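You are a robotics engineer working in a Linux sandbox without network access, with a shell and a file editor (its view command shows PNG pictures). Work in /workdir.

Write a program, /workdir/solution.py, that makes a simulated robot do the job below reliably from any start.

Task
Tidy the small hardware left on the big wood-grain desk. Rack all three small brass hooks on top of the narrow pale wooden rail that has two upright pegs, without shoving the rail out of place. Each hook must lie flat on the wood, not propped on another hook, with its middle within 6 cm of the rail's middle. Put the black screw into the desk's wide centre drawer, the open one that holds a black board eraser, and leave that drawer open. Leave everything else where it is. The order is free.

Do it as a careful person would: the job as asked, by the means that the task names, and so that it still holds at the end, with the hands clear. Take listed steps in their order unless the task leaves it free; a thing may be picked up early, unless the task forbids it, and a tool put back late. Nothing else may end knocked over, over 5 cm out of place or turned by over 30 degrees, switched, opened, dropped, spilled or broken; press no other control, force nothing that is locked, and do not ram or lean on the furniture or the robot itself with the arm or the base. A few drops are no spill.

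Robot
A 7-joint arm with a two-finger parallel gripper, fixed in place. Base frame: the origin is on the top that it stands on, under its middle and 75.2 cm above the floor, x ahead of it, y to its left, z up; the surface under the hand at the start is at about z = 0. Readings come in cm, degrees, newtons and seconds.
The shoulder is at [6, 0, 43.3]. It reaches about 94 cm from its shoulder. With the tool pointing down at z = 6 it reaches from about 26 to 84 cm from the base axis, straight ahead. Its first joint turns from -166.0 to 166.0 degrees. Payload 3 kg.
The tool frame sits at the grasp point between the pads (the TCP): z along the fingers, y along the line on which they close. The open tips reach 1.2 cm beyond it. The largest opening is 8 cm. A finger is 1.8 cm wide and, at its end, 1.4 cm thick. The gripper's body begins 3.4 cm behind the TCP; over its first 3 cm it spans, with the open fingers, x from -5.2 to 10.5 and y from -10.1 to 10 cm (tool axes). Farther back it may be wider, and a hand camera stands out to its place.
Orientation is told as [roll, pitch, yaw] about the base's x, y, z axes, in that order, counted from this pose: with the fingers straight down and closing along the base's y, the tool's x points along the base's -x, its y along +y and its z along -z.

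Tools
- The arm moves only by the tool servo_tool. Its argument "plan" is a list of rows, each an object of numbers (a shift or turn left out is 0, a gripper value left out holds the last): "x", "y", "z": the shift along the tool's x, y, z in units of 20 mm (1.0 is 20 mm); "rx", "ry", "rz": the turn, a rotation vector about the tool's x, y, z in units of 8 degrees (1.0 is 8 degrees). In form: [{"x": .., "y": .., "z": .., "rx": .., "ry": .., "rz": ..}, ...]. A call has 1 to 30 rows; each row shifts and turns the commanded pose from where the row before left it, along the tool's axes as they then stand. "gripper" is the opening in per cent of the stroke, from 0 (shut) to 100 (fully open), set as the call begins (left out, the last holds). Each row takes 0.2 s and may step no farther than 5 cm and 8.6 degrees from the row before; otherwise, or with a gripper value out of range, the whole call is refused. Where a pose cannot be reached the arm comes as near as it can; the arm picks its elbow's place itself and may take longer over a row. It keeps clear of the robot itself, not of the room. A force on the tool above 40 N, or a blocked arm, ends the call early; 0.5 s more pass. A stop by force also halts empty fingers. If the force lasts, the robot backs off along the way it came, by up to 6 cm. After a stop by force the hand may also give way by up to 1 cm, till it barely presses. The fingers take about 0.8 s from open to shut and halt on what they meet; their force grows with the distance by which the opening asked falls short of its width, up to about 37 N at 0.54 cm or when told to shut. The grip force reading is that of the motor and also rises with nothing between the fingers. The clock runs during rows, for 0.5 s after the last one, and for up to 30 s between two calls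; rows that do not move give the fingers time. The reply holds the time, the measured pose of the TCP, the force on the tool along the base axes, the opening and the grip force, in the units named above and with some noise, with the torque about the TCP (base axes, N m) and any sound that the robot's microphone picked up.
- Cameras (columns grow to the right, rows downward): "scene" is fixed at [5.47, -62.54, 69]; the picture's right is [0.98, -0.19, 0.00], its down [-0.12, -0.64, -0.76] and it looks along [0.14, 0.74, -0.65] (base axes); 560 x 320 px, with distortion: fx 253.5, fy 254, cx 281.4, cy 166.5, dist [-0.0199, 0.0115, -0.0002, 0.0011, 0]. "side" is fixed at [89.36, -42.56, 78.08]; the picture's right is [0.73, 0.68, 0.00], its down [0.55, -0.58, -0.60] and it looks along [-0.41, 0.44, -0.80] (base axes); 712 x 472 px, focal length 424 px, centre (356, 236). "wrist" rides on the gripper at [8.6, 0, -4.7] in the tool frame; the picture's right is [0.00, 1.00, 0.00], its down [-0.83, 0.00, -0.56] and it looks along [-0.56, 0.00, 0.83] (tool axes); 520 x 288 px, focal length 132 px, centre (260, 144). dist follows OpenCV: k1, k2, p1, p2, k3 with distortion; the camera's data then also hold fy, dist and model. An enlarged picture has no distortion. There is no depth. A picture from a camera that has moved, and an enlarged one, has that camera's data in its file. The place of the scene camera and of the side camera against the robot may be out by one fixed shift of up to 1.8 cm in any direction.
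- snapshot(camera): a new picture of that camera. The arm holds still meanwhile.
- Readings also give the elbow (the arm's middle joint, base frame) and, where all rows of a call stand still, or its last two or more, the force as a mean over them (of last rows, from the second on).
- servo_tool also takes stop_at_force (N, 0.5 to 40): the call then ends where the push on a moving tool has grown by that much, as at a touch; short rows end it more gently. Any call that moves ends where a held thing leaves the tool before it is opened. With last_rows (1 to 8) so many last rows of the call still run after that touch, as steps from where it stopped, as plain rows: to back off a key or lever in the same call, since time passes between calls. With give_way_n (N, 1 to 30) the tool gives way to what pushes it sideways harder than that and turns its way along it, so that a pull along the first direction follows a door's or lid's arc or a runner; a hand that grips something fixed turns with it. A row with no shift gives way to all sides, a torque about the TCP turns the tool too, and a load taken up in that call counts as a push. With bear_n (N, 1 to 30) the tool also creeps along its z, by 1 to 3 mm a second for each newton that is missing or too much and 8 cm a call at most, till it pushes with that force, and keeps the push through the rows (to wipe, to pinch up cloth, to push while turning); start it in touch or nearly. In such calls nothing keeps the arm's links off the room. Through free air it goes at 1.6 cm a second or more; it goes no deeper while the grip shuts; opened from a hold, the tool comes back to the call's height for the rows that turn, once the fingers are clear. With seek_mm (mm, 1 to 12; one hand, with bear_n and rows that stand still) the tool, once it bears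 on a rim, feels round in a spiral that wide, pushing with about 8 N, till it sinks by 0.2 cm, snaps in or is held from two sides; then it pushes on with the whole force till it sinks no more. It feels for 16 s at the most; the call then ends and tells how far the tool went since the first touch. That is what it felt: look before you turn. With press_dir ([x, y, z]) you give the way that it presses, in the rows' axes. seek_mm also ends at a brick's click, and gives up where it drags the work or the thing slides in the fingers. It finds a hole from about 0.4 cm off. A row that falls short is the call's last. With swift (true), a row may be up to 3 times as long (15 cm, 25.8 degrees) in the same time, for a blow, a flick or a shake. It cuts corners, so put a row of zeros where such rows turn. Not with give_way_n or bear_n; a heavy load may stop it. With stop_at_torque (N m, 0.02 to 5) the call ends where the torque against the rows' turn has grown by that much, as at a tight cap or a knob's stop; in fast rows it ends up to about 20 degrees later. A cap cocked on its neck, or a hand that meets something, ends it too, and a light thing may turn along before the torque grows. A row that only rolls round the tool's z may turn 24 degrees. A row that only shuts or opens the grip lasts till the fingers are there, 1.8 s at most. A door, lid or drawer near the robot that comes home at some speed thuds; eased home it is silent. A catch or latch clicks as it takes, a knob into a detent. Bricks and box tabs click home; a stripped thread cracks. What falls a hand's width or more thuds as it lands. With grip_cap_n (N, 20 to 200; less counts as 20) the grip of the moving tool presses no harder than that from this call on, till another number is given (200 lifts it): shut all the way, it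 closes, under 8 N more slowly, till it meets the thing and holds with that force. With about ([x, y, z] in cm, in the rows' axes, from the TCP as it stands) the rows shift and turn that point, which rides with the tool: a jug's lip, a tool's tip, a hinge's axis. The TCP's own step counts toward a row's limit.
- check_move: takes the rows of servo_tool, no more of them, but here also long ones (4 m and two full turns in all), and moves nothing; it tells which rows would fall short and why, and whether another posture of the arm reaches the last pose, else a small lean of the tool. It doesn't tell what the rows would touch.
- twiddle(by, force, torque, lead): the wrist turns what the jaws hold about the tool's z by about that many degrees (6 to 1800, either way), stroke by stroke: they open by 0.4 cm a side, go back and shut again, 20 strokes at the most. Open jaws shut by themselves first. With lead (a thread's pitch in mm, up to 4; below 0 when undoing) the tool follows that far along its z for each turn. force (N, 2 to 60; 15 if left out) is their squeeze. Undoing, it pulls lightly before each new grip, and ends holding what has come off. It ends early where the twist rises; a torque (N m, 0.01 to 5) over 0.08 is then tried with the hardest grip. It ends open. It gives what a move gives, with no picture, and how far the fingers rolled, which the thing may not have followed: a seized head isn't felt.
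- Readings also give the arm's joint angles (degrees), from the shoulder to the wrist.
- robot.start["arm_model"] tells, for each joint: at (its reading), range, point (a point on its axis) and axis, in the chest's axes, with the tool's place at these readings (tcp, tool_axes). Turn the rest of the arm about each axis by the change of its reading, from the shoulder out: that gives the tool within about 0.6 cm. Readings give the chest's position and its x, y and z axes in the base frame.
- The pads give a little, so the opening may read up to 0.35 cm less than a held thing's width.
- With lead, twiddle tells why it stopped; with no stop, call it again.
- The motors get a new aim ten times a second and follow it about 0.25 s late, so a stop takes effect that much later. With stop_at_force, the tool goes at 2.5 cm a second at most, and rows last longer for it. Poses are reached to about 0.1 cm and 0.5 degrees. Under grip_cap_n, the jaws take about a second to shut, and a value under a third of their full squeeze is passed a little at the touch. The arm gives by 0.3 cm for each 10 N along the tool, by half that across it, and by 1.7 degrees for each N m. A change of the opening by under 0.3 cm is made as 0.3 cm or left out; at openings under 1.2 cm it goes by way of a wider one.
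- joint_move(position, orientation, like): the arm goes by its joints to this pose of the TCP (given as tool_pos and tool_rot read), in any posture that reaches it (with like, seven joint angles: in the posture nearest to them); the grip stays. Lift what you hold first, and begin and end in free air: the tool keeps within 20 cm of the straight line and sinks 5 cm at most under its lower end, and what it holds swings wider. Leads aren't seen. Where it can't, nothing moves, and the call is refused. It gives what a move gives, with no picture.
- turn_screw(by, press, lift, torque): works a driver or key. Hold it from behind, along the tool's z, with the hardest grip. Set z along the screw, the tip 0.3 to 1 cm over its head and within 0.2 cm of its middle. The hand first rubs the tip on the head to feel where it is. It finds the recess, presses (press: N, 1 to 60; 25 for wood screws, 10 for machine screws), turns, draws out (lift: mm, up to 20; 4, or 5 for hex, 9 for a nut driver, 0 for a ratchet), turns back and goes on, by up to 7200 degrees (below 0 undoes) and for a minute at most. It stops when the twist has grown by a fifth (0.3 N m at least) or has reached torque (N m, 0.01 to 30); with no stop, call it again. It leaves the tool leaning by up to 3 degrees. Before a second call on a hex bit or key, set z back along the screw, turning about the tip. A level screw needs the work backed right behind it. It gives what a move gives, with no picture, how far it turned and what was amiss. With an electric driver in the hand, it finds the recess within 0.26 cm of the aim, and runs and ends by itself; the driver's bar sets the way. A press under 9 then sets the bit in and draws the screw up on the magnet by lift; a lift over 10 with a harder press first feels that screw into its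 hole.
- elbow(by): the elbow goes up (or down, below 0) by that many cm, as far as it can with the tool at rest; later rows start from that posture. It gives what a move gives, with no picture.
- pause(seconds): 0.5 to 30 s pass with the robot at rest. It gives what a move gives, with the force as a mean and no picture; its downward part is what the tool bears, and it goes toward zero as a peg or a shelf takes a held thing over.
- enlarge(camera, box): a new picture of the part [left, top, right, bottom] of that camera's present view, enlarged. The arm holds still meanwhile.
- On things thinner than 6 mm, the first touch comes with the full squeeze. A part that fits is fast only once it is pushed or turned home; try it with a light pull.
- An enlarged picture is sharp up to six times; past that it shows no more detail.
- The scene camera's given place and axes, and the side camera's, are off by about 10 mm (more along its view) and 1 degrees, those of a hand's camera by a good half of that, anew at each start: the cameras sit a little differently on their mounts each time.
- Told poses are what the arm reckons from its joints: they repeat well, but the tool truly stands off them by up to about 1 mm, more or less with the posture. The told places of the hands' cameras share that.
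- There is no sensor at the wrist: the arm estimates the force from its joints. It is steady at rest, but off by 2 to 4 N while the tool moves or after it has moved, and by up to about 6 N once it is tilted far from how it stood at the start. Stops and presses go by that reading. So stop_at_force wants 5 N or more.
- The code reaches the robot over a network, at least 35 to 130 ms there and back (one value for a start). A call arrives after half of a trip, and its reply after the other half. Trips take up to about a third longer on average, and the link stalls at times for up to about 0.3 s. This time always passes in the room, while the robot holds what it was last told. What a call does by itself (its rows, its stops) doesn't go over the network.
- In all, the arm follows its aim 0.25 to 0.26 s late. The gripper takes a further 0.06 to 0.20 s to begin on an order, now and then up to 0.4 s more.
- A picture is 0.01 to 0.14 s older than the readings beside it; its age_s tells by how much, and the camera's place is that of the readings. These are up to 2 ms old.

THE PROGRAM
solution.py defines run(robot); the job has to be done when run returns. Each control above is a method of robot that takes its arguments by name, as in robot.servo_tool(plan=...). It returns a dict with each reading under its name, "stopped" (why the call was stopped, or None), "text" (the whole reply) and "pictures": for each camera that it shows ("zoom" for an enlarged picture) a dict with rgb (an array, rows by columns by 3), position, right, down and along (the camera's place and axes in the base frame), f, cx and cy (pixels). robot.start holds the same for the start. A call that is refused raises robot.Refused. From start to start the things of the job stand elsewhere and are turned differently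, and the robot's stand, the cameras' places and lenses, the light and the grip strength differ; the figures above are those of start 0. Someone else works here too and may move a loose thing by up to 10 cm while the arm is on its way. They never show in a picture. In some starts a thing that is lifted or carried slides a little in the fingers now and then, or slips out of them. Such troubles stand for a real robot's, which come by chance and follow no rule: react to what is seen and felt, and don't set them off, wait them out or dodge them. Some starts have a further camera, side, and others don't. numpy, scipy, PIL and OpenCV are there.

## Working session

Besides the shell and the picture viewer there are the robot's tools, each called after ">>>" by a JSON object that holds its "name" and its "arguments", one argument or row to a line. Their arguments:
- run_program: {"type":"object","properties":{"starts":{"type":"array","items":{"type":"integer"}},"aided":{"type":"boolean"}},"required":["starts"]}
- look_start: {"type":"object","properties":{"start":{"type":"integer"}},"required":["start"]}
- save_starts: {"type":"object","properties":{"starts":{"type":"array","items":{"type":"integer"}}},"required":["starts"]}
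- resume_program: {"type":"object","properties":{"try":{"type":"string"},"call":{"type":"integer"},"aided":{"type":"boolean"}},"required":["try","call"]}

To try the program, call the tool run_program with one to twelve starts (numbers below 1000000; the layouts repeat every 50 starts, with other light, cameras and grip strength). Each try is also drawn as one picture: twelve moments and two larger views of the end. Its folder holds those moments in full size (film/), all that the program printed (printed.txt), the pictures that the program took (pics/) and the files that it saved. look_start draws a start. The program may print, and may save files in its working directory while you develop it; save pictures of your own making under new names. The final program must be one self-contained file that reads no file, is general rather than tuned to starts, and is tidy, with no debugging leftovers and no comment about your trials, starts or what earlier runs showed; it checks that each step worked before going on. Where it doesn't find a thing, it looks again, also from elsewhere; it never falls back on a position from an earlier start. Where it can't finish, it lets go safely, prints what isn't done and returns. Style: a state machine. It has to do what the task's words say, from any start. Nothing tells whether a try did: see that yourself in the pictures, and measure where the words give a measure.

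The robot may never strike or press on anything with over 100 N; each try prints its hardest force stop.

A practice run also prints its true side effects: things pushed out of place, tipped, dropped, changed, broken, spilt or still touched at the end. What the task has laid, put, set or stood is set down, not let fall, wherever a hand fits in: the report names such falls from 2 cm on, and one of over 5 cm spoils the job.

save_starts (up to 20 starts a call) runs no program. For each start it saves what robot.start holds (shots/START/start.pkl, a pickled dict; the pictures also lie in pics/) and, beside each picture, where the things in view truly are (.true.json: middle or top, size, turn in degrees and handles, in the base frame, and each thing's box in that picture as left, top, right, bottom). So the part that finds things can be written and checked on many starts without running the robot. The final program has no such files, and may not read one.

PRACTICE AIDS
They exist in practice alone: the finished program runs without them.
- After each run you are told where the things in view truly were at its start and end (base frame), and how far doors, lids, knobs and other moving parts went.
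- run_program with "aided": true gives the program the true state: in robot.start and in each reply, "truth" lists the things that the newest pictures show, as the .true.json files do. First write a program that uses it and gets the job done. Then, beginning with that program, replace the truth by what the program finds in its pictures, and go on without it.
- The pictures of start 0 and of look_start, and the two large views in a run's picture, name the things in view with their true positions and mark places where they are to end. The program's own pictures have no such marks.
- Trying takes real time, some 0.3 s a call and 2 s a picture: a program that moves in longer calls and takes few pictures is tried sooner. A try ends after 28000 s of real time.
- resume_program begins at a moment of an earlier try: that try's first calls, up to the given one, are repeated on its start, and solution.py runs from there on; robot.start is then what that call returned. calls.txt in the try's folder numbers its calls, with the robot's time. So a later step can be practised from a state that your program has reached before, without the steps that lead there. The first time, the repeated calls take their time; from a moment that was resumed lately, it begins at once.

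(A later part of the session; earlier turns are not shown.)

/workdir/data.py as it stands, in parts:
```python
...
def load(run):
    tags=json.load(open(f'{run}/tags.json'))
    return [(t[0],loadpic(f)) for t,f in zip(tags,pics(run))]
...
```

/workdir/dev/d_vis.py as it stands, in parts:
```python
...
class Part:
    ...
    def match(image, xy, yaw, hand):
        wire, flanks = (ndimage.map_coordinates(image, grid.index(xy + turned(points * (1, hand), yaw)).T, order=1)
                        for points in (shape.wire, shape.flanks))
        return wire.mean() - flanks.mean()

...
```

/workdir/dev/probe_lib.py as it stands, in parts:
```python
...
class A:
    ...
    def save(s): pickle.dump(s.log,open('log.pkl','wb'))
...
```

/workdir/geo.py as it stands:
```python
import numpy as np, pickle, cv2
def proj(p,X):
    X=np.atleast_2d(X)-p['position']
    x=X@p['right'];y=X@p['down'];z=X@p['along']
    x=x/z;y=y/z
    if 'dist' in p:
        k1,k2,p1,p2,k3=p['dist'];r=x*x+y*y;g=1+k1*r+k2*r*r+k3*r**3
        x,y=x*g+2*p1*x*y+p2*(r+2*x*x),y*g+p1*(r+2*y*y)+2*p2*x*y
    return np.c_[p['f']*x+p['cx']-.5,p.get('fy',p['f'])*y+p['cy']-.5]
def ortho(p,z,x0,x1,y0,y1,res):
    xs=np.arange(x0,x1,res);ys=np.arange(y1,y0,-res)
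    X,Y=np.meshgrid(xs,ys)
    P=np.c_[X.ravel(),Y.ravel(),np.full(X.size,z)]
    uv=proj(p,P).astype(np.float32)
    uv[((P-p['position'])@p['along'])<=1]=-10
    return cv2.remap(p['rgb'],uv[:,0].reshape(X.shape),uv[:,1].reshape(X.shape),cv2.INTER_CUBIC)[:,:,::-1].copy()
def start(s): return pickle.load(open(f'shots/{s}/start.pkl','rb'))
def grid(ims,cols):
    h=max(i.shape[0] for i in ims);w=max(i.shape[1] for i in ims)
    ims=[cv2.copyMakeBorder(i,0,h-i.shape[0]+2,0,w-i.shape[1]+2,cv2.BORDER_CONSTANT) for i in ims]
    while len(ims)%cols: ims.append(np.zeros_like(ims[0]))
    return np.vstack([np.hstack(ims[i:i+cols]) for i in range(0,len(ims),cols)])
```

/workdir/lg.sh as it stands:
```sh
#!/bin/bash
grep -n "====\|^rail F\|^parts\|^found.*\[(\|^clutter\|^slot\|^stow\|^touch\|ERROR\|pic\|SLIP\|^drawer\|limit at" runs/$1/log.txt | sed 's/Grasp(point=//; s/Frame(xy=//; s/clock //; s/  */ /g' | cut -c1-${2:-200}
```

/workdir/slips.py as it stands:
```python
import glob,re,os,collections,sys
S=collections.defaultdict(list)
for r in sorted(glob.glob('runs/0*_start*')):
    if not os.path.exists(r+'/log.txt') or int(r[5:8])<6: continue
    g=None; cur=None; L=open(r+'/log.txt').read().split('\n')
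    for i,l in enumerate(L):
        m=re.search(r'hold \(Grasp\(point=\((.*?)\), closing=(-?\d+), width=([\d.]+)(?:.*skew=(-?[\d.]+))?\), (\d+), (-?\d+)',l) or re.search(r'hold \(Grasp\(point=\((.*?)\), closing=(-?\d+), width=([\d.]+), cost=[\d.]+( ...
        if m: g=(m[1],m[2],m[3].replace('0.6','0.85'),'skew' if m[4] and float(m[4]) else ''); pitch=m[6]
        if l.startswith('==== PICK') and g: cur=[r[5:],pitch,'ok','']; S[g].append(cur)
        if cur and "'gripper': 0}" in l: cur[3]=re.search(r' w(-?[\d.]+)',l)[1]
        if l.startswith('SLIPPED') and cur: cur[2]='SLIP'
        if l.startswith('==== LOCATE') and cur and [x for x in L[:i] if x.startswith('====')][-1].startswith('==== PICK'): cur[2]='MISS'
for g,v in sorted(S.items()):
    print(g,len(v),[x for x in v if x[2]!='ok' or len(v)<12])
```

```bash
cd /workdir; grep -n "class Grasp" -A95 dev/d_vis.py | cut -c1-140; grep -n "HAND_BOXES\|^TIP\|PAD_HALF\|def finger_boxes" -A3 dev/c_cam.py | head -50; cat t14.py t16.py; cat lib.py | head -60
```

```text
34:class Grasp:
35-    point: tuple    # between the pads, in the part's frame
36-    closing: float  # the direction in which they close
37-    width: float
38-    cost: float
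39-    skew: float = 0.0   # the hand comes down turned by this much, and the closing pads swing the part into line
40-
41-
42-class Shape:
43-    """A part that lies flat, as a wire of some thickness along a line in its own frame."""
44-
45-    def __init__(self, line, thickness, evidence, hands, faint, sure, grasps):
46-        self.thickness, self.hands, self.grasps = thickness, hands, grasps
47-        self.evidence = evidence                # on the desk's top, and on the paler woods
48-        self.faint, self.sure = faint, sure     # the scores that merit a closer look, and that settle it
49-        line = np.array(line, float)
50-        run = np.concatenate([[0], np.cumsum(np.linalg.norm(np.diff(line, axis=0), axis=1))])
51-        steps = np.linspace(0, run[-1], 36)
52-        self.wire = np.column_stack([np.interp(steps, run, line[:, k]) for k in (0, 1)])
53-        around = Grid((0, 0), 3.6, 0.12).places().reshape(-1, 2)
54-        gap = distances(around, self.wire).min(axis=1) - thickness / 2
55-        self.flanks = around[(gap > 0.25) & (gap < 0.5)]
56-
57-    def span(self, grasp):
58-        """The least opening at which the fingers come down clear of the part."""
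59-        across, along = turned(self.wire - grasp.point, -grasp.closing - grasp.skew).T
60-        return 2 * np.abs(across[np.abs(along) < PAD_HALF + 0.25]).max() + self.thickness
61-
62-    def template(self, cell, yaw, hand):
63-        grid = Grid((0, 0), 3.6, cell)
64-        weights = np.zeros(grid.shape, np.float32)
65-        for points, sign in ((self.wire, 1.0), (self.flanks, -1.0)):
66-            index = np.round(grid.index(turned(points * (1, hand), yaw))).astype(int)
67-            np.add.at(weights, tuple(index.T), sign / len(points))
68-        return weights
69-
70-
71-HOOK = Shape(
72-    line=[(-1.95, 0), (0.02, 0), (0.12, 0.46), (0.57, 0.83), (1.2, 0.83), (1.66, 0.49), (1.78, -0.08),
73-          (1.56, -0.64), (1.0, -0.88)],
74-    thickness=0.35, evidence=(brass_evidence, line_evidence), hands=(1, -1), faint=0.4, sure=0.7,
75-    grasps=[Grasp((-1.3, 0), 90, 0.35, 0.0), Grasp((-1.7, 0), 90, 0.35, 2.0),
76-            *(Grasp((-1.4, 0), 90, 0.35, 2.0 + abs(skew) / 8, skew) for skew in (-55, -40, -20, 20, 40, 55)),
77-            *(Grasp((0.9, 0), closing, 2.05, 8.0) for closing in (75, 90, 105, 120)), Grasp((1.35, 0), 90, 1.9, 11.0),
78-            *(Grasp((-0.05, y), turn, 4.0, 10.0 + abs(turn) / 3 + 6 * abs(y))
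79-              for y in (-0.4, 0, 0.4) for turn in (-20, -10, 0, 10, 20))])
80-SCREW = Shape(
81-    line=[(-2.3, 0), (2.3, 0)], thickness=0.6, evidence=(black_evidence,) * 2, hands=(1,), faint=0.56, sure=0.8,
82-    grasps=[*(Grasp((x, 0), 90, 0.85, 1.4 * x ** 2 + abs(skew) / 8, skew)
83-              for x in (-1.6, -1.0, 0, 1.0, 1.6) for skew in (-60, -40, -20, 0, 20, 40, 60)),
84-            *(Grasp((0, y), turn, 5.05, 4.0 + abs(turn) / 5 + 4 * abs(y))
85-              for y in (-0.6, 0, 0.6) for turn in (-12, 0, 12))])
86-
87-
88-@dataclass(eq=False)
89-class Part:
90-    shape: Shape
91-    xy: np.ndarray
92-    yaw: float
93-    hand: int       # -1 for a part lying on its other side
94-    level: float    # the height of what it lies on
95-    score: float = 1.0
96-
97-    def place(self, points):
98-        return self.xy + turned(np.asarray(points, float) * (1, self.hand), self.yaw)
99-
100-    @property
101-    def wire(self):
102-        return self.place(self.shape.wire)
103-
104-
105-def find_parts(view, shape, grid, zone, level):
106-    """What may be parts of this shape within a zone of the grid, best first."""
107-    colour, seen = view.from_above(grid, level + shape.thickness / 2)
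108-    evidence = (shape.evidence[level != 0](colour, grid.cell) * (seen & zone)).astype(np.float32)
109-    smooth = blur(evidence, 0.16 / grid.cell)
110-    trials = list(itertools.product(np.arange(0, 360 if len(shape.hands) > 1 else 180, 7.5), shape.hands))
111-    best, which = np.full(grid.shape, -1, np.float32), np.zeros(grid.shape, int)
112-    for k, (yaw, hand) in enumerate(trials):
113-        score = cv2.filter2D(smooth, -1, shape.template(grid.cell, yaw, hand), borderType=cv2.BORDER_CONSTANT)
114-        which[score > best] = k
115-        best = np.maximum(best, score)
116-
117-    def match(image, xy, yaw, hand):
118-        wire, flanks = (ndimage.map_coordinates(image, grid.index(xy + turned(points * (1, hand), yaw)).T, order=1)
119-                        for points in (shape.wire, shape.flanks))
120-        return wire.mean() - flanks.mean()
121-
122-    parts = []
123-    peaks = np.argwhere((best == ndimage.maximum_filter(best, int(1.5 / grid.cell))) & (best > 0.6 * shape.faint))
124-    for index in sorted(peaks, key=lambda p: -best[tuple(p)])[:12]:
125-        yaw, hand = trials[which[tuple(index)]]
126-        start = np.array([*grid.place(index), yaw + grid.angle])
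127-        fit = optimize.minimize(lambda q: -match(smooth, q[:2], q[2], hand), start, method="Nelder-Mead",
128-                                options=dict(initial_simplex=start + np.vstack([np.zeros(3), np.diag([0.1, 0.1, 3])]),
129-                                             xatol=0.02, fatol=1e-3))
5:TIP = 1.25          # how far the fingertips reach beyond the tool's point
6:PAD_HALF = 0.9      # half a finger's width
7-FULL_OPENING = 8.0
8:HAND_BOXES = [      # (low corner, high corner) in tool axes
9-    ((-3.2, -10.3, -10.2), (3.2, 10.3, -3.4)),      # body
10-    ((-5.3, -2.0, -8.5), (0.0, 2.0, -3.4)),         # block behind the fingers
11-    ((0.0, -2.2, -9.5), (11.2, 2.2, -3.6)),         # camera on its stalk
--
17:def finger_boxes(opening):
18-    gap = opening / 2
19-    boxes = []
20:    for half, thick, low, high in ((PAD_HALF, 1.45, -0.7, TIP), (1.0, 2.0, -2.1, -0.7), (1.1, 2.7, -3.4, -2.1)):
21-        boxes.append(((-half, gap, low), (half, gap + thick, high)))
22-        boxes.append(((-half, -gap - thick, low), (half, -gap, high)))
23-    return boxes
--
76:        self.hand = finger_boxes(opening) + HAND_BOXES[:1] + [HELD_BOX] * holding
77-        self.tool_axes = self.told[1] @ LENS_AXES.T
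78-        self.tool_position = self.told[0] - self.tool_axes @ LENS
79-
from lib import *
from lib import _LOG
import time,sys
def scene_of(s):
    tr=truth(s); dd=[t for t in tr if 'top' in t][0];o=np.array(dd['top'][:2]);out=wrap(dd['yaw']-90)
    sc=Scene(); E=Frame(o-5*unit(out),out)
    sc.drawer=Drawer(E,19.7,Block(Frame(E.place([7,-13.8]),out+98),np.array([6.1,2.6]),ERASER_TOP))
    rl=[t for t in tr if t['name']=='dowel rail'][0]; sc.rail=Frame(np.array(rl['centre'][:2]),rl['yaw'])
    sc.parts=[Part(HOOK if 'hook' in t['name'] else SCREW,np.array(t['centre'][:2]),t['yaw'],1,0.0) for t in tr if t['name'] in('cup hook','cabinet screw')]
    return sc
def cost(): return _LOG[-1].split()[2]
if __name__=='__main__':
  for s in range(40):
    sc=scene_of(s); txt=f'{s:2d} '; t0=time.time()
    for p in sorted(sc.parts,key=lambda p:p.shape is HOOK):
        h=next(ways_to_pick(p,sc.obstacles(0,p)),None)
        if h is None: txt+=f'| NO PICK r{radius(p.xy):.0f}'; continue
        txt+=f'| {p.shape.name[0]} r{radius(p.xy):.0f} g{p.shape.grasps.index(h.grasp)} p{h.pitch} c{cost()}'
        sc.parts.remove(p)
        if p.shape is HOOK:
            q=next(ways_to_rack(h,sc.rail,sc.on_rail(),sc.obstacles(RAIL_TOP)),None)
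            if q: l=sc.rail.local(q.part.xy); txt+=f' >{l[0]:.1f},{l[1]:.0f},{wrap(q.part.yaw-sc.rail.yaw):.0f} p{q.pitch} c{cost()} '
        else:
            q=next(ways_to_stow(h,sc.drawer,sc.obstacles(DRAWER_FLOOR)),None)
            if q: l=sc.drawer.edge.local(q.part.xy); txt+=f' >{l[0]:.0f},{l[1]:.0f} y{wrap(q.pose[3]-sc.drawer.edge.yaw):.0f} p{q.pitch} c{cost()} '
        if q is None: txt+=' NO PLACE'
        else: sc.parts.append(q.part)
    print(txt,'%.0fs'%(time.time()-t0),flush=True)
from t14 import *
from collections import Counter
C=Counter(); out=[]
for s in range(40):
    sc=scene_of(s)
    for p in sc.parts:
        for hand in (1,-1) if p.shape is HOOK else (1,):
            p.hand=hand
            h=next(ways_to_pick(p,sc.obstacles(0,p)),None)
            key=h and (p.shape.name,h.grasp.point,h.grasp.closing,h.grasp.skew); C[key]+=1
            if h is None or h.grasp.cost>0: out.append(f'{s} r{radius(p.xy):.0f} {key} p{h and h.pitch} c{cost()}')
        p.hand=1
print(C); print('; '.join(out))
import glob
exec(''.join(open(f).read() for f in sorted(glob.glob('/workdir/dev/[a-gz]_*.py'))))
from data import *
from geo import grid as montage
np.set_printoptions(precision=2,suppress=True,linewidth=200)
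```

```bash
cd /workdir; ./lg.sh 014_start80 | sed -n 70,90p | cut -c1-250; grep -h "^parts" runs/0*/log.txt | wc -l; cat > far.py <<'E'
import re,glob,numpy as np
rows=[]
for f in sorted(glob.glob('runs/*/log.txt')):
    s=int(f.split('start')[1].split('/')[0].split('_')[0])
    for l in open(f):
        if l.startswith('parts'):
            for m in re.finditer(r"\('(\w+)', (?:array)?\(\[ *([-\d.]+) *, *([-\d.]+) *\]\), (-?\d+), ([-\d.]+), ([\d.]+)\)",l):
                x,y=float(m[2]),float(m[3])
                if float(m[6])>0.65: rows.append((np.hypot(x-6,y),np.hypot(x,y),s,m[1],x,y,(int(m[4])-np.degrees(np.arctan2(y,x-6)))%360,f.split('/')[1]))
            break
rows.sort(reverse=True)
for r in rows[:30]: print('%.1f %.1f start %d %s %.1f %.1f relyaw %.0f %s'%r)
E
python far.py
```

```text
237:==== CHECK_RAIL 184
241: [pic 26]
243:rail ([71.98, -9.08]), yaw=(140.00997159394743))
244:found 3.0 [('hook', ([69.75, -6.99]), 231, 1, 0.95), ('hook', ([ 74.81, -11.45]), 411, 1, 0.93)]
246:==== CHOOSE 186
247:==== LOCATE 186
253: [pic 27]
254:found 0.0 [('hook', ([ 91.12, -11.58]), 166, 1, 1.0)]
255:clutter 0 hold None
256:==== CHOOSE 193
257:==== LOCATE 193
261: [pic 28]
262:found 0.0 [('hook', ([ 91.11, -11.57]), 166, 1, 1.0)]
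263:clutter 0 hold None
264:==== CHOOSE 195
265:==== LOCATE 195
269: [pic 29]
270:found 0.0 [('hook', ([ 91.12, -11.59]), 166, 1, 1.0)]
271:clutter 0 hold None
272:==== CHOOSE 197
273:==== SURVEY 197
74
88.7 91.1 start 0 screw 38.3 82.6 relyaw 291 006_start0
85.8 91.8 start 30 hook 91.1 -11.6 relyaw 173 006_start30
85.5 89.3 start 58 hook 59.4 66.7 relyaw 149 014_start58
85.4 89.3 start 8 hook 59.4 66.7 relyaw 151 007_start8
84.5 90.2 start 83 screw 85.8 27.7 relyaw 152 014_start83
84.5 90.2 start 33 screw 85.9 27.4 relyaw 152 007_start33
84.4 90.1 start 33 screw 85.8 27.4 relyaw 152 009_start33
83.7 88.8 start 4 hook 76.0 46.0 relyaw 7 011_start4
83.7 88.8 start 4 hook 75.9 46.0 relyaw 8 007_start4
83.7 88.8 start 4 hook 75.9 46.0 relyaw 8 009_start4
83.5 89.4 start 19 hook 88.6 12.0 relyaw 13 009_start19
82.7 84.1 start 23 screw 21.3 81.3 relyaw 89 009_start23
82.3 86.6 start 37 hook 62.9 59.5 relyaw 294 013_start37
81.0 86.5 start 31 hook 80.6 31.5 relyaw 152 013_start31
80.7 84.4 start 32 hook 52.7 65.9 relyaw 194 007_start32
79.3 85.3 start 75 hook 85.2 -1.2 relyaw 42 014_start75
79.2 85.2 start 25 hook 85.2 -1.1 relyaw 43 013_start25
78.7 83.2 start 3 hook 63.4 53.9 relyaw 221 007_start3
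78.2 81.2 start 10 screw 43.2 68.8 relyaw 3 012_start10
78.2 81.2 start 10 screw 43.1 68.8 relyaw 3 009_start10
78.1 84.1 start 7 hook 83.4 -10.2 relyaw 6 012_start7
77.9 82.6 start 21 hook 66.4 49.2 relyaw 105 013_start21
77.9 83.8 start 56 hook 83.1 -10.8 relyaw 78 014_start56
77.8 82.5 start 71 hook 66.2 49.3 relyaw 105 014_start71
77.6 81.7 start 2 screw 58.2 57.4 relyaw 33 012_start2
77.5 83.5 start 6 hook 82.8 -10.8 relyaw 78 012_start6
77.1 80.9 start 5 hook 53.1 60.9 relyaw 311 012_start5
76.4 79.9 start 16 hook 48.3 63.6 relyaw 122 012_start16
76.4 79.3 start 36 hook 41.4 67.7 relyaw 120 014_start36
76.2 80.2 start 9 hook 54.4 58.9 relyaw 309 012_start9
```

```bash
cd /workdir; grep -n "" runs/014_start58/calls.txt | sed -n 1,200p | awk '$0 ~ /19[0-9]\.|20[0-9]\./' | cut -c1-160; cat dev/z_dev.py; cat build.py; sed -n 1,16p dev/c_cam.py
```

```text
108:108 191.1 s servo_tool
109:109 192.2 s servo_tool
110:110 193.7 s servo_tool
111:111 195.3 s servo_tool
112:112 196.7 s servo_tool
113:113 196.9 s enlarge
114:114 198.9 s servo_tool
115:115 203.9 s joint_move
116:116 205.1 s servo_tool
117:117 205.2 s enlarge
118:118 207.5 s servo_tool
119:119 207.6 s enlarge
120:120 209.3 s servo_tool
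121:121 209.4 s enlarge


import time as _time, traceback as _tb
np.set_printoptions(precision=2, suppress=True, linewidth=250)
HOOK.name, SCREW.name = 'hook', 'screw'
_LOG = []
_PICS = [0]
def note(*a):
    _LOG.append(' '.join(str(x) for x in a).replace('array', '').replace('np.float64', '').replace('np.float32', ''))
def note_error():
    note('ERROR', _tb.format_exc()[-700:])
def note_picture():
    _PICS[0] += 1; note('  [pic %d]' % _PICS[0])
def note_reading(arm, options):
    r = arm.reading
    note('   t%.1f' % r['clock'], arm.pose, 'w%.2f' % r['grip_width'], 'F', np.round(r['wrist_force'], 1), 'q', np.round(r['joint angles']).astype(int), options or '', r['stopped'] or '', r.get('sound') or '')

def run(robot):
    job = Job(robot); t = _time.time()
    try:
        job.run()
    except Exception:
        note_error(); print(_tb.format_exc()[-500:])
    finally:
        open('log.txt', 'w').write('\n'.join(_LOG))
    print(' '.join('%s:%d' % (k.name[:9], v) for k, v in job.visits.items()), 'slips', sum('SLIPPED' in l for l in _LOG), 'real %.0f' % (_time.time() - t))
import glob,sys
src=''.join(open(f).read() for f in sorted(glob.glob('/workdir/dev/[a-g]_*.py')))
if 'final' in sys.argv:
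    src=''.join(l for l in src.splitlines(True) if not l.rstrip().endswith('# DEV'))
else:
    src+=open('/workdir/dev/z_dev.py').read()
open('/workdir/solution.py','w').write(src)
compile(src,'solution.py','exec'); print(len(src.splitlines()),'lines')
# ---------------------------------------------------------------------------- the hand and its camera

LENS = np.array([8.6, 0.0, -4.7])
LENS_AXES = np.array([[0.0, -0.829, -0.559], [1.0, 0.0, 0.0], [0.0, -0.559, 0.829]])
TIP = 1.25          # how far the fingertips reach beyond the tool's point
PAD_HALF = 0.9      # half a finger's width
FULL_OPENING = 8.0
HAND_BOXES = [      # (low corner, high corner) in tool axes
    ((-3.2, -10.3, -10.2), (3.2, 10.3, -3.4)),      # body
    ((-5.3, -2.0, -8.5), (0.0, 2.0, -3.4)),         # block behind the fingers
    ((0.0, -2.2, -9.5), (11.2, 2.2, -3.6)),         # camera on its stalk
    ((-5.0, -10.0, -20.0), (5.0, 5.0, -10.2)),      # wrist
]
HELD_BOX = ((-3.2, -1.2, 0.3), (3.2, 1.2, 1.7))     # room for a part between the fingertips
```

```bash
cd /workdir; ./lg.sh 014_start75 | sed -n 18,75p | cut -c1-220; cat runs/014_start75/printed.txt; ls runs/014_start75
```

```text
61: [pic 14]
63:rail ([ 65.41, -18.21]), yaw=(67.54754521163574))
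65:parts [('screw', ([45.87, 9.92]), 65, 0.0, 1.0), ('hook', ([69.84, -0.83]), 231, 0.0, 0.89), ('hook', ([85.25, -1.2 ]), 41, 0.0, 0.87), ('hook', ([44.03, -0. ]), 322, 0.0, 0.73)]
66:==== CHOOSE 50
67:==== LOCATE 50
73: [pic 15]
74:found 0.0 [('screw', ([45.94, 10.04]), 65, 1, 0.99)]
77:clutter 0 hold ((0, 0), closing=90, width=0.85, cost=0.0, skew=0), 0, 0, (2.4000000000000004), ([45.94, 10.04, 1.25, 65.29, 0. , 0. ]))
78:==== PICK 65
85:touch True [-0.04 0.07 0.01] early 0.00
90:==== STOW 79
93:stow (([12.5, 0. ]), 0, ([50.67, 27.7 , -7.45, 90.09, -0. , 0. ]))
96: [pic 16]
101:SLIPPED [50.63 27.69 1.14 90.1 -0.3 0.1 ]
102:==== SEARCH 87
107: [pic 17]
109:found -8.7 [('screw', ([51.85, 26.78]), 97, 1, 1.0)]
110:==== CHOOSE 92
111:==== LOCATE 92
115: [pic 18]
116:found -8.7 [('screw', ([51.87, 26.89]), 97, 1, 1.0)]
119:clutter 0 hold ((1.0, 0), closing=90, width=0.85, cost=1.4, skew=0), 0, 0, (2.4000000000000004), ([51.75, 27.88, -7.45, 97. , -0. , 0. ]))
120:==== PICK 98
127:touch True [-0.02 -0.03 0.02] early 0.00
132:==== STOW 114
137:touch True [0.03 0.02 0.02] early 0.00
142:==== CHECK_DRAWER 124
146: [pic 19]
147:found -8.7 [('screw', ([51.93, 26.89]), 96, 1, 1.0)]
148:==== CHOOSE 126
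149:==== CHECK_RAIL 126
154: [pic 20]
156:rail ([ 65.43, -18.19]), yaw=(67.53767359708033))
159:==== CHOOSE 130
160:==== LOCATE 130
164: [pic 21]
165:found 0.0 [('hook', ([69.88, -0.84]), 231, 1, 1.0)]
168:clutter 0 hold ((-1.3, 0), closing=90, width=0.35, cost=0.0, skew=0.0), 180, 0, (2.1500000000000004), ([ 70.7 , 0.16, 1.25, 410.62, 0. , 0. ]))
169:==== PICK 133
176:touch True [ 0.02 -0.08 0.03] early 0.00
181:==== RACK 147
185: [pic 22]
187:rail ([ 65.43, -18.22]), yaw=(67.52415303825708))
191:slot (([-3.53, 0. ]), (90.0), 0, ([ 65.28, -21.98, 4.25, 337.52, 0. , -0. ]))
198:touch True [ 0.07 -0.04 0. ] early 0.00
203:==== CHECK_RAIL 163
207: [pic 23]
209:rail ([ 65.43, -18.19]), yaw=(67.52617465457777))
210:found 3.0 [('hook', ([ 64.28, -21.66]), 158, 1, 0.98)]
212:==== CHOOSE 164
213:==== LOCATE 164
217: [pic 24]
218:found 0.0 [('hook', ([85.21, -1.22]), 402, 1, 1.0)]
221:clutter 25 hold ((-1.3, 0), closing=90, width=0.35, cost=0.0, skew=0.0), 0, 15, (2.1500000000000004), ([ 84.24, -2.09, 1.44, 401.93, 11.16, 10.02]))
222:==== PICK 168
229:touch True [0.04 0.01 0.01] early 0.00
234:==== RACK 182
238: [pic 25]
Done: three hooks on the rail, the screw in the drawer.
FIND_DRAW:1 SURVEY:1 CHOOSE:8 LOCATE:5 PICK:5 STOW:2 SEARCH:1 CHECK_DRA:2 CHECK_RAI:4 RACK:3 slips 1 real 489
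calls.txt
film
film.png
log.txt
pics
printed.txt
solution.py
```

```bash
cd /workdir; sed -n 83,142p runs/014_start75/log.txt | cut -c1-220; sed -n 30,75p runs/014_start75/calls.txt | tr '\n' ';'; python slips.py | tail -30
```

```text
   t71.6 [45.93 10.03  1.78 65.4   0.4   0.15] w2.44 F [ 0.4 -0.1  0. ] q [ 14  42   0 143  -3  -5 -49]   
   t74.5 [45.9  10.11  1.26 65.4  -0.04 -0.09] w2.44 F [0.6 0.7 0.5] q [ 14  43   0 142  -3  -5 -48] {'stop_at_force': 5} stopped in row 12: the force on the tool changed by as much as was asked; the commanded pose now l
touch True [-0.04  0.07  0.01] early 0.00
   t75.9 [45.92 10.12  1.26 65.4  -0.04 -0.09] w0.77 F [1.1 0.9 0. ] q [ 14  43   0 142  -3  -5 -48] {'gripper': 0}  
   t77.0 [45.92 10.12  1.26 65.4  -0.04 -0.09] w0.77 F [1. 1. 0.] q [ 14  43   0 142  -3  -5 -48]   
go [45.92 10.12  8.41 65.4  -0.04 -0.09]
   t78.7 [45.92 10.02  8.44 65.4  -0.04 -0.09] w0.77 F [ 1.3  1.1 -1.1] q [ 13  28   0 149  -4   3 -48]   
==== STOW clock 79
ranked cost 1.2 = 0.3 + 0.9
check [50.67 27.7  -7.45 90.09 -0.    0.  ] d 53.1 spin 58 every row is in reach
stow (([12.5,  0. ]), 0, ([50.67, 27.7 , -7.45, 90.09, -0.  ,  0.  ]))
go [50.69 11.2   8.41 90.09 -0.    0.  ]
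   t81.9 [50.72 11.18  8.35 89.6  -0.1   0.1 ] w0.73 F [ 0.2  0.  -0.3] q [  7  32   4 140 -14   9 -65]   
  [pic 16]
eraser None
go [50.67 27.7   8.41 90.09 -0.    0.  ]
   t83.6 [50.56 27.78  8.52 90.6  -0.2   0.1 ] w0.73 F [ 0.5 -0.1 -0.8] q [ 24  36   6 128 -12  16 -50]   
   t87.0 [50.63 27.69  1.14 90.1  -0.3   0.1 ] w0.00 F [ 0.4  1.6 -0.6] q [ 26  48   4 122 -13  10 -48] {'stop_at_force': 10} stopped in row 8: the held thing left the tool; the commanded pose is now the measured one 
SLIPPED [50.63 27.69  1.14 90.1  -0.3   0.1 ]
==== SEARCH clock 87
   t88.3 [50.63 27.7   1.15 90.1  -0.2   0.1 ] w7.99 F [ 0.5  1.7 -0.5] q [ 26  48   4 122 -13  10 -48] {'gripper': 100.0}  
ranked cost 1.6 = 1.6 + 0.0
go [ 56.66  31.43  26.    31.82 -12.75  -7.91]
   t91.6 [ 56.61  31.45  26.04  31.9  -12.82  -7.98] w7.99 F [ 0.5  0.1 -1.5] q [ 32  28   0 103   0  64   0]   
  [pic 17]
found 0.0 []
found -8.7 [('screw', ([51.85, 26.78]), 97, 1, 1.0)]
==== CHOOSE clock 92
==== LOCATE clock 92
ranked cost 2.4 = 2.1 + 0.3
go [ 51.85  26.78   8.05  96.99   1.83 -14.89]
   t97.5 [ 51.84  26.74   8.05  97.03   2.   -14.66] w7.99 F [ 1.4  0.6 -0.9] q [ 33  39  -1 121 -27  29 -41]   
  [pic 18]
found -8.7 [('screw', ([51.87, 26.89]), 97, 1, 1.0)]
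ranked cost 2.4 = 1.4 + 0.9
check [51.75 27.88 -7.45 97.   -0.    0.  ] d 53.9 spin 66 every row is in reach
clutter 0 hold (Grasp(point=(1.0, 0), closing=90, width=0.85, cost=1.4, skew=0), 0, 0, (2.4000000000000004), ([51.75, 27.88, -7.45, 97.  , -0.  ,  0.  ]))
==== PICK clock 98
go [51.75 27.88  8.05 97.   -0.    0.  ]
   t99.4 [51.84 27.88  7.97 97.    0.14 -0.29] w2.39 F [0.3 1.9 0.2] q [ 20  39   9 125 -20  18 -51] {'gripper': (30.000000000000004)}  
   t105.9 [51.62 27.9  -6.81 97.   -0.21  0.07] w2.39 F [ 0.6 -0.1 -0.3] q [ 24  62   4 110 -22   8 -49] {'stop_at_force': 10}  
go [51.75 27.88 -6.85 97.   -0.    0.  ]
   t106.9 [51.71 27.96 -6.81 97.   -0.21  0.07] w2.39 F [ 0.7  0.  -0.2] q [ 24  62   4 110 -22   9 -49]   
   t110.3 [51.73 27.85 -7.43 96.9   0.    0.  ] w2.39 F [ 1.4 -0.5  0.2] q [ 24  63   3 109 -22   8 -49] {'stop_at_force': 5} stopped in row 14: the force on the tool changed by as much as was asked; the commanded pose n
touch True [-0.02 -0.03  0.02] early 0.00
   t111.7 [51.73 27.85 -7.43 96.9   0.    0.  ] w0.84 F [ 1.5 -0.2  0.2] q [ 24  63   3 109 -22   8 -49] {'gripper': 0}  
   t112.9 [51.73 27.85 -7.43 96.9   0.    0.  ] w0.84 F [ 1.4 -0.3  0.2] q [ 24  63   3 109 -22   8 -49]   
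go [51.73 27.85 -4.43 96.9   0.    0.  ]
   t114.1 [51.75 27.83 -4.4  96.9   0.    0.  ] w0.84 F [ 0.2  0.3 -0.6] q [ 24  58   4 113 -22   9 -49]   
==== STOW clock 114
   t115.7 [51.78 27.91 -6.86 96.9   0.    0.  ] w0.84 F [1.6 1.6 0.1] q [ 24  62   4 110 -22   8 -49] {'stop_at_force': 10}  
go [51.75 27.88 -6.85 97.   -0.    0.  ]
   t116.6 [51.7  27.87 -6.83 96.9   0.    0.  ] w0.84 F [1.7 1.6 0.2] q [ 24  62   4 110 -22   8 -49]   
   t120.1 [51.78 27.9  -7.43 96.9   0.    0.  ] w0.84 F [ 1.   0.9 -0.4] q [ 24  63   4 109 -22   8 -49] {'stop_at_force': 5} stopped in row 14: the force on the tool changed by as much as was asked; the commanded pose n
touch True [0.03 0.02 0.02] early 0.00
   t121.1 [51.78 27.9  -7.43 96.9   0.    0.  ] w2.44 F [ 1.1  0.9 -0.3] q [ 24  63   4 109 -22   8 -49] {'gripper': (30.000000000000004)}  
go [51.78 27.9   8.05 96.9   0.    0.  ]
   t122.9 [51.77 27.92  8.07 96.9   0.1   0.01] w2.44 F [ 0.5  0.2 -0.8] q [ 18  39  10 125 -21  18 -50]   
   t124.3 [51.77 27.92  8.04 96.9   0.    0.  ] w7.99 F [ 0.6  0.2 -0.8] q [ 18  39  10 125 -21  18 -50] {'gripper': 100.0}  
==== CHECK_DRAWER clock 124
30 41.5 s snapshot;31 44.5 s servo_tool;32 44.5 s snapshot;33 50.2 s servo_tool;34 50.3 s enlarge;35 60.8 s servo_tool;36 63.9 s joint_move;37 65.0 s servo_tool;38 65.1 s enlarge;39 65.8 s check_move;40 67.2 s servo_tool;41 70.6 s servo_tool;42 71.6 s servo_tool;43 74.5 s servo_tool;44 75.9 s servo_tool;45 77.0 s servo_tool;46 78.7 s servo_tool;47 80.3 s check_move;48 81.9 s servo_tool;49 82.0 s snapshot;50 83.6 s servo_tool;51 87.0 s servo_tool;52 88.3 s servo_tool;53 91.6 s servo_tool;54 91.7 s enlarge;55 97.5 s servo_tool;56 97.5 s enlarge;57 98.2 s check_move;58 99.4 s servo_tool;59 105.9 s servo_tool;60 106.9 s servo_tool;61 110.3 s servo_tool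;62 111.7 s servo_tool;63 112.9 s servo_tool;64 114.1 s servo_tool;65 115.7 s servo_tool;66 116.6 s servo_tool;67 120.1 s servo_tool;68 121.1 s servo_tool;69 122.9 s servo_tool;70 124.3 s servo_tool;71 125.7 s servo_tool;72 125.8 s enlarge;73 128.8 s joint_move;74 130.1 s servo_tool;75 130.1 s enlarge;('-1.0, 0', '90', '0.85', '') 2 [['013_start24', '-10', 'ok', '0.88'], ['014_start89', '5', 'ok', '0.86']]
('-1.3, 0', '90', '0.35', '') 152 []
('-1.4, 0', '90', '0.35', 'skew') 3 [['012_start14', '0', 'ok', '0.24'], ['013_start37', '-30', 'ok', '0.25'], ['014_start56', '0', 'ok', '0.26']]
('-1.7, 0', '90', '0.35', '') 1 [['014_start83', '0', 'ok', '0.25']]
('0, 0', '0', '5.05', '') 2 [['009_start23', '-30', 'ok', '4.91'], ['014_start64', '0', 'ok', '4.90']]
('0, 0', '90', '0.85', '') 49 [['006_start1', '0', 'SLIP', '0.81'], ['007_start4', '0', 'SLIP', '0.81'], ['014_start64', '0', 'SLIP', '0.82'], ['014_start68', '0', 'SLIP', '0.78'], ['014_start75', '0', 'SLIP', '0.77']]
('0, 0', '90', '0.85', 'skew') 2 [['012_start6', '0', 'ok', '0.82'], ['014_start56', '0', 'ok', '0.81']]
('0.9, 0', '105', '2.05', '') 1 [['007_start8', '-40', 'ok', '2.00']]
('0.9, 0', '120', '2.05', '') 1 [['014_start71', '0', 'ok', '2.01']]
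('0.9, 0', '75', '2.05', '') 1 [['012_start6', '0', 'ok', '1.87']]
('0.95, 0', '90', '2.05', '') 7 [['007_start22', '0', 'ok', '1.93'], ['007_start3', '15', 'ok', '1.86'], ['007_start32', '15', 'ok', '1.88'], ['009_start15', '0', 'ok', '1.91'], ['009_start23', '0', 'ok', '1.93'], ['012_start14', '0', 'SLIP', '1.87'], ['012_start14', '0', 'SLIP', '1.87']]
('1.0, 0', '90', '0.85', '') 5 [['007_start33', '-35', 'ok', '0.82'], ['009_start33', '-35', 'ok', '0.84'], ['011_start4', '-5', 'ok', '0.70'], ['014_start75', '0', 'ok', '0.84'], ['014_start83', '-35', 'ok', '0.84']]
('1.35, 0', '90', '1.9', '') 1 [['006_start30', '-35', 'ok', '1.89']]
```

```bash
cd /workdir; cat > wtrace.py <<'E'
import re,glob
for f in sorted(glob.glob('runs/01[2-4]*/log.txt'))+sorted(glob.glob('runs/00[6-9]*/log.txt')):
    tr=None; 
    for l in open(f):
        m=re.match(r'   t[\d.]+ \[ *([-\d.]+) +([-\d.]+) +([-\d.]+).*?\] w([\d.]+)',l)
        if l.startswith('SLIPPED'): print(f.split('/')[1],'SLIP',last)
        if not m: continue
        w=float(m[4]); z=float(m[3])
        if "'gripper': 0}" in l: tr=[(w,z)]; continue
        if tr is None: continue
        if "'gripper'" in l:
            ws=[a for a,_ in tr[1:]]
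            if ws and max(ws)-min(ws)>0.021 and min(ws)>0.05: print(f.split('/')[1],' '.join('%.2f@%.0f'%a for a in tr))
            tr=None; continue
        tr.append((w,z)); last=' '.join('%.2f@%.0f'%a for a in tr)
E
python wtrace.py; ls runs/014_start75/pics | sed -n 14,22p; ./lg.sh 011_start4 | cut -c1-200 | head -40
```

```text
012_start10 0.76@1 0.76@1 0.76@9 0.67@9 0.67@9 0.67@-6 0.67@-6 0.67@-7
012_start14 0.77@1 0.77@1 0.77@8 0.67@8 0.67@8 0.67@-7 0.67@-7 0.67@-7
012_start14 SLIP 1.87@1 1.87@1 1.87@8 0.29@9
012_start14 1.87@1 1.87@1 1.87@8 0.29@9
012_start14 SLIP 1.87@1 1.87@1 0.00@7
012_start2 0.70@2 0.70@2 0.70@9 0.73@9 0.73@9 0.73@-6 0.73@-6 0.73@-7
012_start6 1.87@1 1.87@1 1.87@8 1.87@9 1.84@8 1.84@5 1.84@5 1.84@4
012_start9 0.82@1 0.82@1 0.82@8 0.70@8 0.70@8 0.66@-7 0.66@-7 0.66@-7
013_start20 0.78@1 0.78@1 0.78@8 0.78@8 0.78@8 0.78@-7 0.78@-7 0.70@-7
013_start31 0.78@1 0.78@1 0.78@8 0.78@8 0.68@8 0.68@-7 0.68@-7 0.68@-7
014_start64 SLIP 0.82@1 0.82@1 0.82@8 0.00@8
014_start68 SLIP 0.78@1 0.78@1 0.78@8 0.00@8
014_start68 0.77@1 0.77@1 0.77@8 0.77@8 0.77@8 0.70@-7 0.72@-7 0.72@-7
014_start71 0.76@1 0.76@1 0.68@8 0.68@9 0.68@8 0.68@-7 0.68@-7 0.68@-7
014_start75 SLIP 0.77@1 0.77@1 0.77@8 0.73@8 0.73@9 0.00@1
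006_start0 0.78@1 0.78@1 0.78@8 0.69@9 0.69@-6 0.69@-6 0.69@-7
006_start1 SLIP 0.81@1 0.81@1 0.81@8 0.00@8
006_start17 0.88@1 0.88@1 0.88@9 0.77@9 0.77@-7 0.77@-7 0.75@-7 0.75@-7
007_start22 0.78@1 0.78@1 0.78@8 0.67@8 0.67@-7 0.67@-7 0.67@-7
007_start4 SLIP 0.81@1 0.81@1 0.81@8 0.00@8
007_start8 0.81@1 0.81@1 0.81@8 0.70@8 0.70@-7 0.70@-7 0.70@-7 0.70@-7
007_start8 2.00@2 2.00@2 2.00@10 2.00@10 2.00@10 1.94@5 1.94@5 1.94@5
009_start10 0.76@1 0.76@1 0.76@9 0.64@9 0.64@9 0.64@-7 0.64@-7 0.64@-7 0.64@-7
009_start38 0.78@1 0.78@1 0.78@8 0.69@8 0.69@8 0.69@-6 0.69@-6 0.69@-7 0.69@-7
009_start4 0.79@1 0.79@1 0.79@8 0.70@8 0.70@8 0.70@-7 0.70@-7 0.70@-7
010_wrist.png
014_wrist.json
014_wrist.png
016_zoom.json
016_zoom.png
020_zoom.json
020_zoom.png
023_zoom.json
023_zoom.png
1:==== FIND_DRAWER 80
4: [pic 2]
7: [pic 3]
10: [pic 4]
13: [pic 5]
19: [pic 6]
21:drawer Drawer(edge=([28.03, 50.46]), yaw=(135.34442882997774)), length=(19.500000000000004), eraser=Block(frame=Frame(xy=([32.71, 64.67]), yaw=53.47454071044922), half=([5.99, 2.55]), top=-5.7, bot
22:==== SURVEY 99
26: [pic 7]
30: [pic 8]
34: [pic 9]
37: [pic 10]
41: [pic 11]
45: [pic 12]
50: [pic 13]
55: [pic 14]
58:drawer Drawer(edge=([28.5 , 49.99]), yaw=(135.25419698800496)), length=(19.75), eraser=Block(frame=Frame(xy=([32.94, 64.09]), yaw=52.37913513183594), half=([6.06, 2.6 ]), top=-5.7, bottom=-99.0))
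62: [pic 15]
64:rail ([60.05, 37.93]), yaw=(79.26408701157271))
66:parts [('hook', ([41.74, 39.11]), 277, 0.0, 0.98), ('hook', ([51.95, 50.25]), 282, 0.0, 0.98), ('hook', ([75.96, 45.99]), 40, 0.0, 0.93)]
67:==== CHECK_DRAWER 131
74: [pic 16]
75:found -8.7 [('screw', ([ 7.32, 40.24]), 164, 1, 1.0)]
76:==== CHOOSE 147
77:==== LOCATE 147
82: [pic 17]
83:found -8.7 [('screw', ([ 7.39, 40.25]), 165, 1, 1.0)]
86:clutter 0 hold ((1.0, 0), closing=90, width=0.85, cost=1.4, skew=0), 180, -5, (2.4000000000000004), ([ 6.43, 40.52, -7.38, 344.59, -4.82, 1.33]))
87:==== PICK 154
94:touch True [-0.04 -0.06 -0. ] early 0.00
99:==== STOW 171
104:touch True [-0.01 0.1 -0.01] early 0.00
109:==== CHECK_DRAWER 181
116: [pic 18]
117:found -8.7 [('screw', ([ 7.31, 40.23]), 164, 1, 1.0)]
118:==== CHOOSE 187
119:==== CHECK_RAIL 187
124: [pic 19]
126:rail ([60.03, 37.91]), yaw=(79.26546251184753))
129:==== CHOOSE 192
```

```bash
cd /workdir; ls runs/014_start75/pics | tr '\n' ' '; echo; python - <<'E'
import json,glob
t=json.load(open(sorted(glob.glob('/workdir/shots/0/pics/*side.true.json'))[0]))
for x in (t if isinstance(t,list) else t['things']): print(x)
E
ls runs/011_start4 runs | head -120 | tr '\n' ' '; cat runs/011_start4/calls.txt | sed -n 40,60p | tr '\n' ';'
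```

```text
000_scene.json 000_scene.png 000_side.json 000_side.png 000_wrist.json 000_wrist.png 002_wrist.json 002_wrist.png 005_wrist.json 005_wrist.png 007_wrist.json 007_wrist.png 010_wrist.json 010_wrist.png 014_wrist.json 014_wrist.png 016_zoom.json 016_zoom.png 020_zoom.json 020_zoom.png 023_zoom.json 023_zoom.png 027_zoom.json 027_zoom.png 030_zoom.json 030_zoom.png 034_zoom.json 034_zoom.png 036_wrist.json 036_wrist.png 039_wrist.json 039_wrist.png 042_zoom.json 042_zoom.png 047_zoom.json 047_zoom.png 061_wrist.json 061_wrist.png 067_zoom.json 067_zoom.png 070_zoom.json 070_zoom.png 089_zoom.json 089_zoom.png 093_zoom.json 093_zoom.png 095_zoom.json 095_zoom.png 107_zoom.json 107_zoom.png 119_zoom.json 119_zoom.png 121_zoom.json 121_zoom.png 133_zoom.json 133_zoom.png 144_zoom.json 144_zoom.png 149_zoom.json 149_zoom.png 160_zoom.json 160_zoom.png 172_zoom.json 172_zoom.png 176_zoom.json 176_zoom.png 
{'name': 'cup hook', 'centre': [41.3, 1.8, 0.2], 'size': [4.1, 2.3, 0.6], 'yaw': 161.0, 'tilt': 0, 'foot_top_z': [-0.1, 0.5], 'box': [328, 205, 339, 218]}
{'name': 'dowel rail', 'centre': [55.7, 10.2, 1.5], 'size': [26.0, 5.0, 3.0], 'yaw': 103.0, 'tilt': 0, 'foot_top_z': [0.0, 3.0], 'box': [367, 176, 437, 268]}
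{'name': 'cup hook', 'centre': [43.5, 9.3, 0.2], 'size': [4.1, 2.3, 0.6], 'yaw': 141.0, 'tilt': 0, 'foot_top_z': [-0.1, 0.5], 'box': [358, 193, 366, 205]}
{'name': 'cup hook', 'centre': [50.5, 41.6, 0.2], 'size': [4.1, 2.3, 0.6], 'yaw': 11.0, 'tilt': 0, 'foot_top_z': [-0.1, 0.5], 'box': [454, 143, 468, 150]}
{'name': 'cabinet screw', 'centre': [35.1, 12.6, 0.5], 'size': [5.0, 1.1, 0.9], 'yaw': -72.0, 'tilt': 0, 'foot_top_z': [0.0, 0.9], 'box': [341, 167, 352, 182]}
{'name': 'center drawer', 'top': [65.0, 0.0, -8.7], 'size': [56.0, 26.0], 'yaw': 90.0}
{'name': 'right rail dowel', 'centre': [53.9, 18.0, 3.6], 'moves': 'slides', 'axis': [0.0, 0.0, -1.0], 'now': 0.0, 'shut_open': [0.0, 1.2]}
{'name': 'left rail dowel', 'centre': [57.5, 2.4, 3.6], 'moves': 'slides', 'axis': [0.0, 0.0, -1.0], 'now': 0.0, 'shut_open': [0.0, 1.2], 'box': [387, 232, 391, 241]}
{'name': 'AAA battery', 'centre': [38.0, -8.9, 0.5], 'size': [4.4, 1.1, 1.0], 'yaw': 90.0, 'tilt': 0, 'foot_top_z': [0.0, 1.0], 'box': [283, 222, 299, 236]}
{'name': 'center drawer', 'centre': [62.7, 0.0, -8.2], 'handles': [[84.0, -17.3, -7.0], [84.0, 19.8, -7.0]], 'moves': 'slides', 'axis': [1.0, 0.0, 0.0], 'now': 24.0, 'shut_open': [0.0, 30.0], 'box': [282, 196, 543, 463]}
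{'name': 'board eraser', 'centre': [67.0, -14.0, -7.2], 'size': [12.2, 5.2, 3.0], 'yaw': 98.0, 'tilt': 0, 'foot_top_z': [-8.7, -5.7], 'box': [345, 311, 395, 370]}
runs: 003_start0 004_start1 005_start0 005_start1 005_start10 005_start12 005_start14 005_start17 005_start2 005_start3 005_start30 005_start33 005_start5 005_start7 006_start0 006_start1 006_start17 006_start30 007_start12 007_start22 007_start3 007_start32 007_start33 007_start38 007_start4 007_start8 008_start0 009_start10 009_start15 009_start19 009_start23 009_start28 009_start33 009_start38 009_start4 010_start4 011_start4 012_start10 012_start11 012_start13 012_start14 012_start16 012_start2 012_start5 012_start6 012_start7 012_start9 013_start18 013_start20 013_start21 013_start24 013_start25 013_start26 013_start27 013_start29 013_start31 013_start34 013_start37 013_start39 014_start35 014_start36 014_start56 014_start58 014_start64 014_start68 014_start71 014_start75 014_start80 014_start83 014_start84 014_start89  runs/011_start4: calls.txt film film.png log.txt pics printed.txt solution.py 40 65.7 s servo_tool;41 69.0 s servo_tool;42 70.0 s servo_tool;43 72.5 s servo_tool;44 73.7 s servo_tool;45 74.6 s servo_tool;46 76.2 s servo_tool;47 77.9 s check_move;48 79.0 s servo_tool;49 80.4 s servo_tool;50 80.4 s snapshot;51 84.6 s servo_tool;52 84.6 s snapshot;53 87.8 s servo_tool;54 87.8 s snapshot;55 91.0 s servo_tool;56 91.1 s snapshot;57 94.2 s servo_tool;58 94.3 s snapshot;59 98.4 s joint_move;60 99.4 s servo_tool;
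```

```bash
cd /workdir; python - <<'E'
from PIL import Image
import glob,re
def stowpic(run):
    # the snapshot after the first 'gripper': 0
    fs=sorted(glob.glob(f'runs/{run}/pics/*_wrist.png'))
    return fs[-1]
ims=[]
for run in ['014_start75','012_start9','013_start31','014_start71','012_start14','013_start20','012_start5','012_start7']:
    f=stowpic(run); print(run,f)
    im=Image.open(f).crop((220,150,300,230)).resize((320,320),Image.LANCZOS); ims.append(im)
M=Image.new('RGB',(1280,640))
for i,im in enumerate(ims): M.paste(im,((i%4)*320,(i//4)*320))
M.save('view/a.png')
E
```

```text
014_start75 runs/014_start75/pics/061_wrist.png
012_start9 runs/012_start9/pics/062_wrist.png
013_start31 runs/013_start31/pics/062_wrist.png
014_start71 runs/014_start71/pics/068_wrist.png
012_start14 runs/012_start14/pics/055_wrist.png
013_start20 runs/013_start20/pics/063_wrist.png
012_start5 runs/012_start5/pics/066_wrist.png
012_start7 runs/012_start7/pics/061_wrist.png
```

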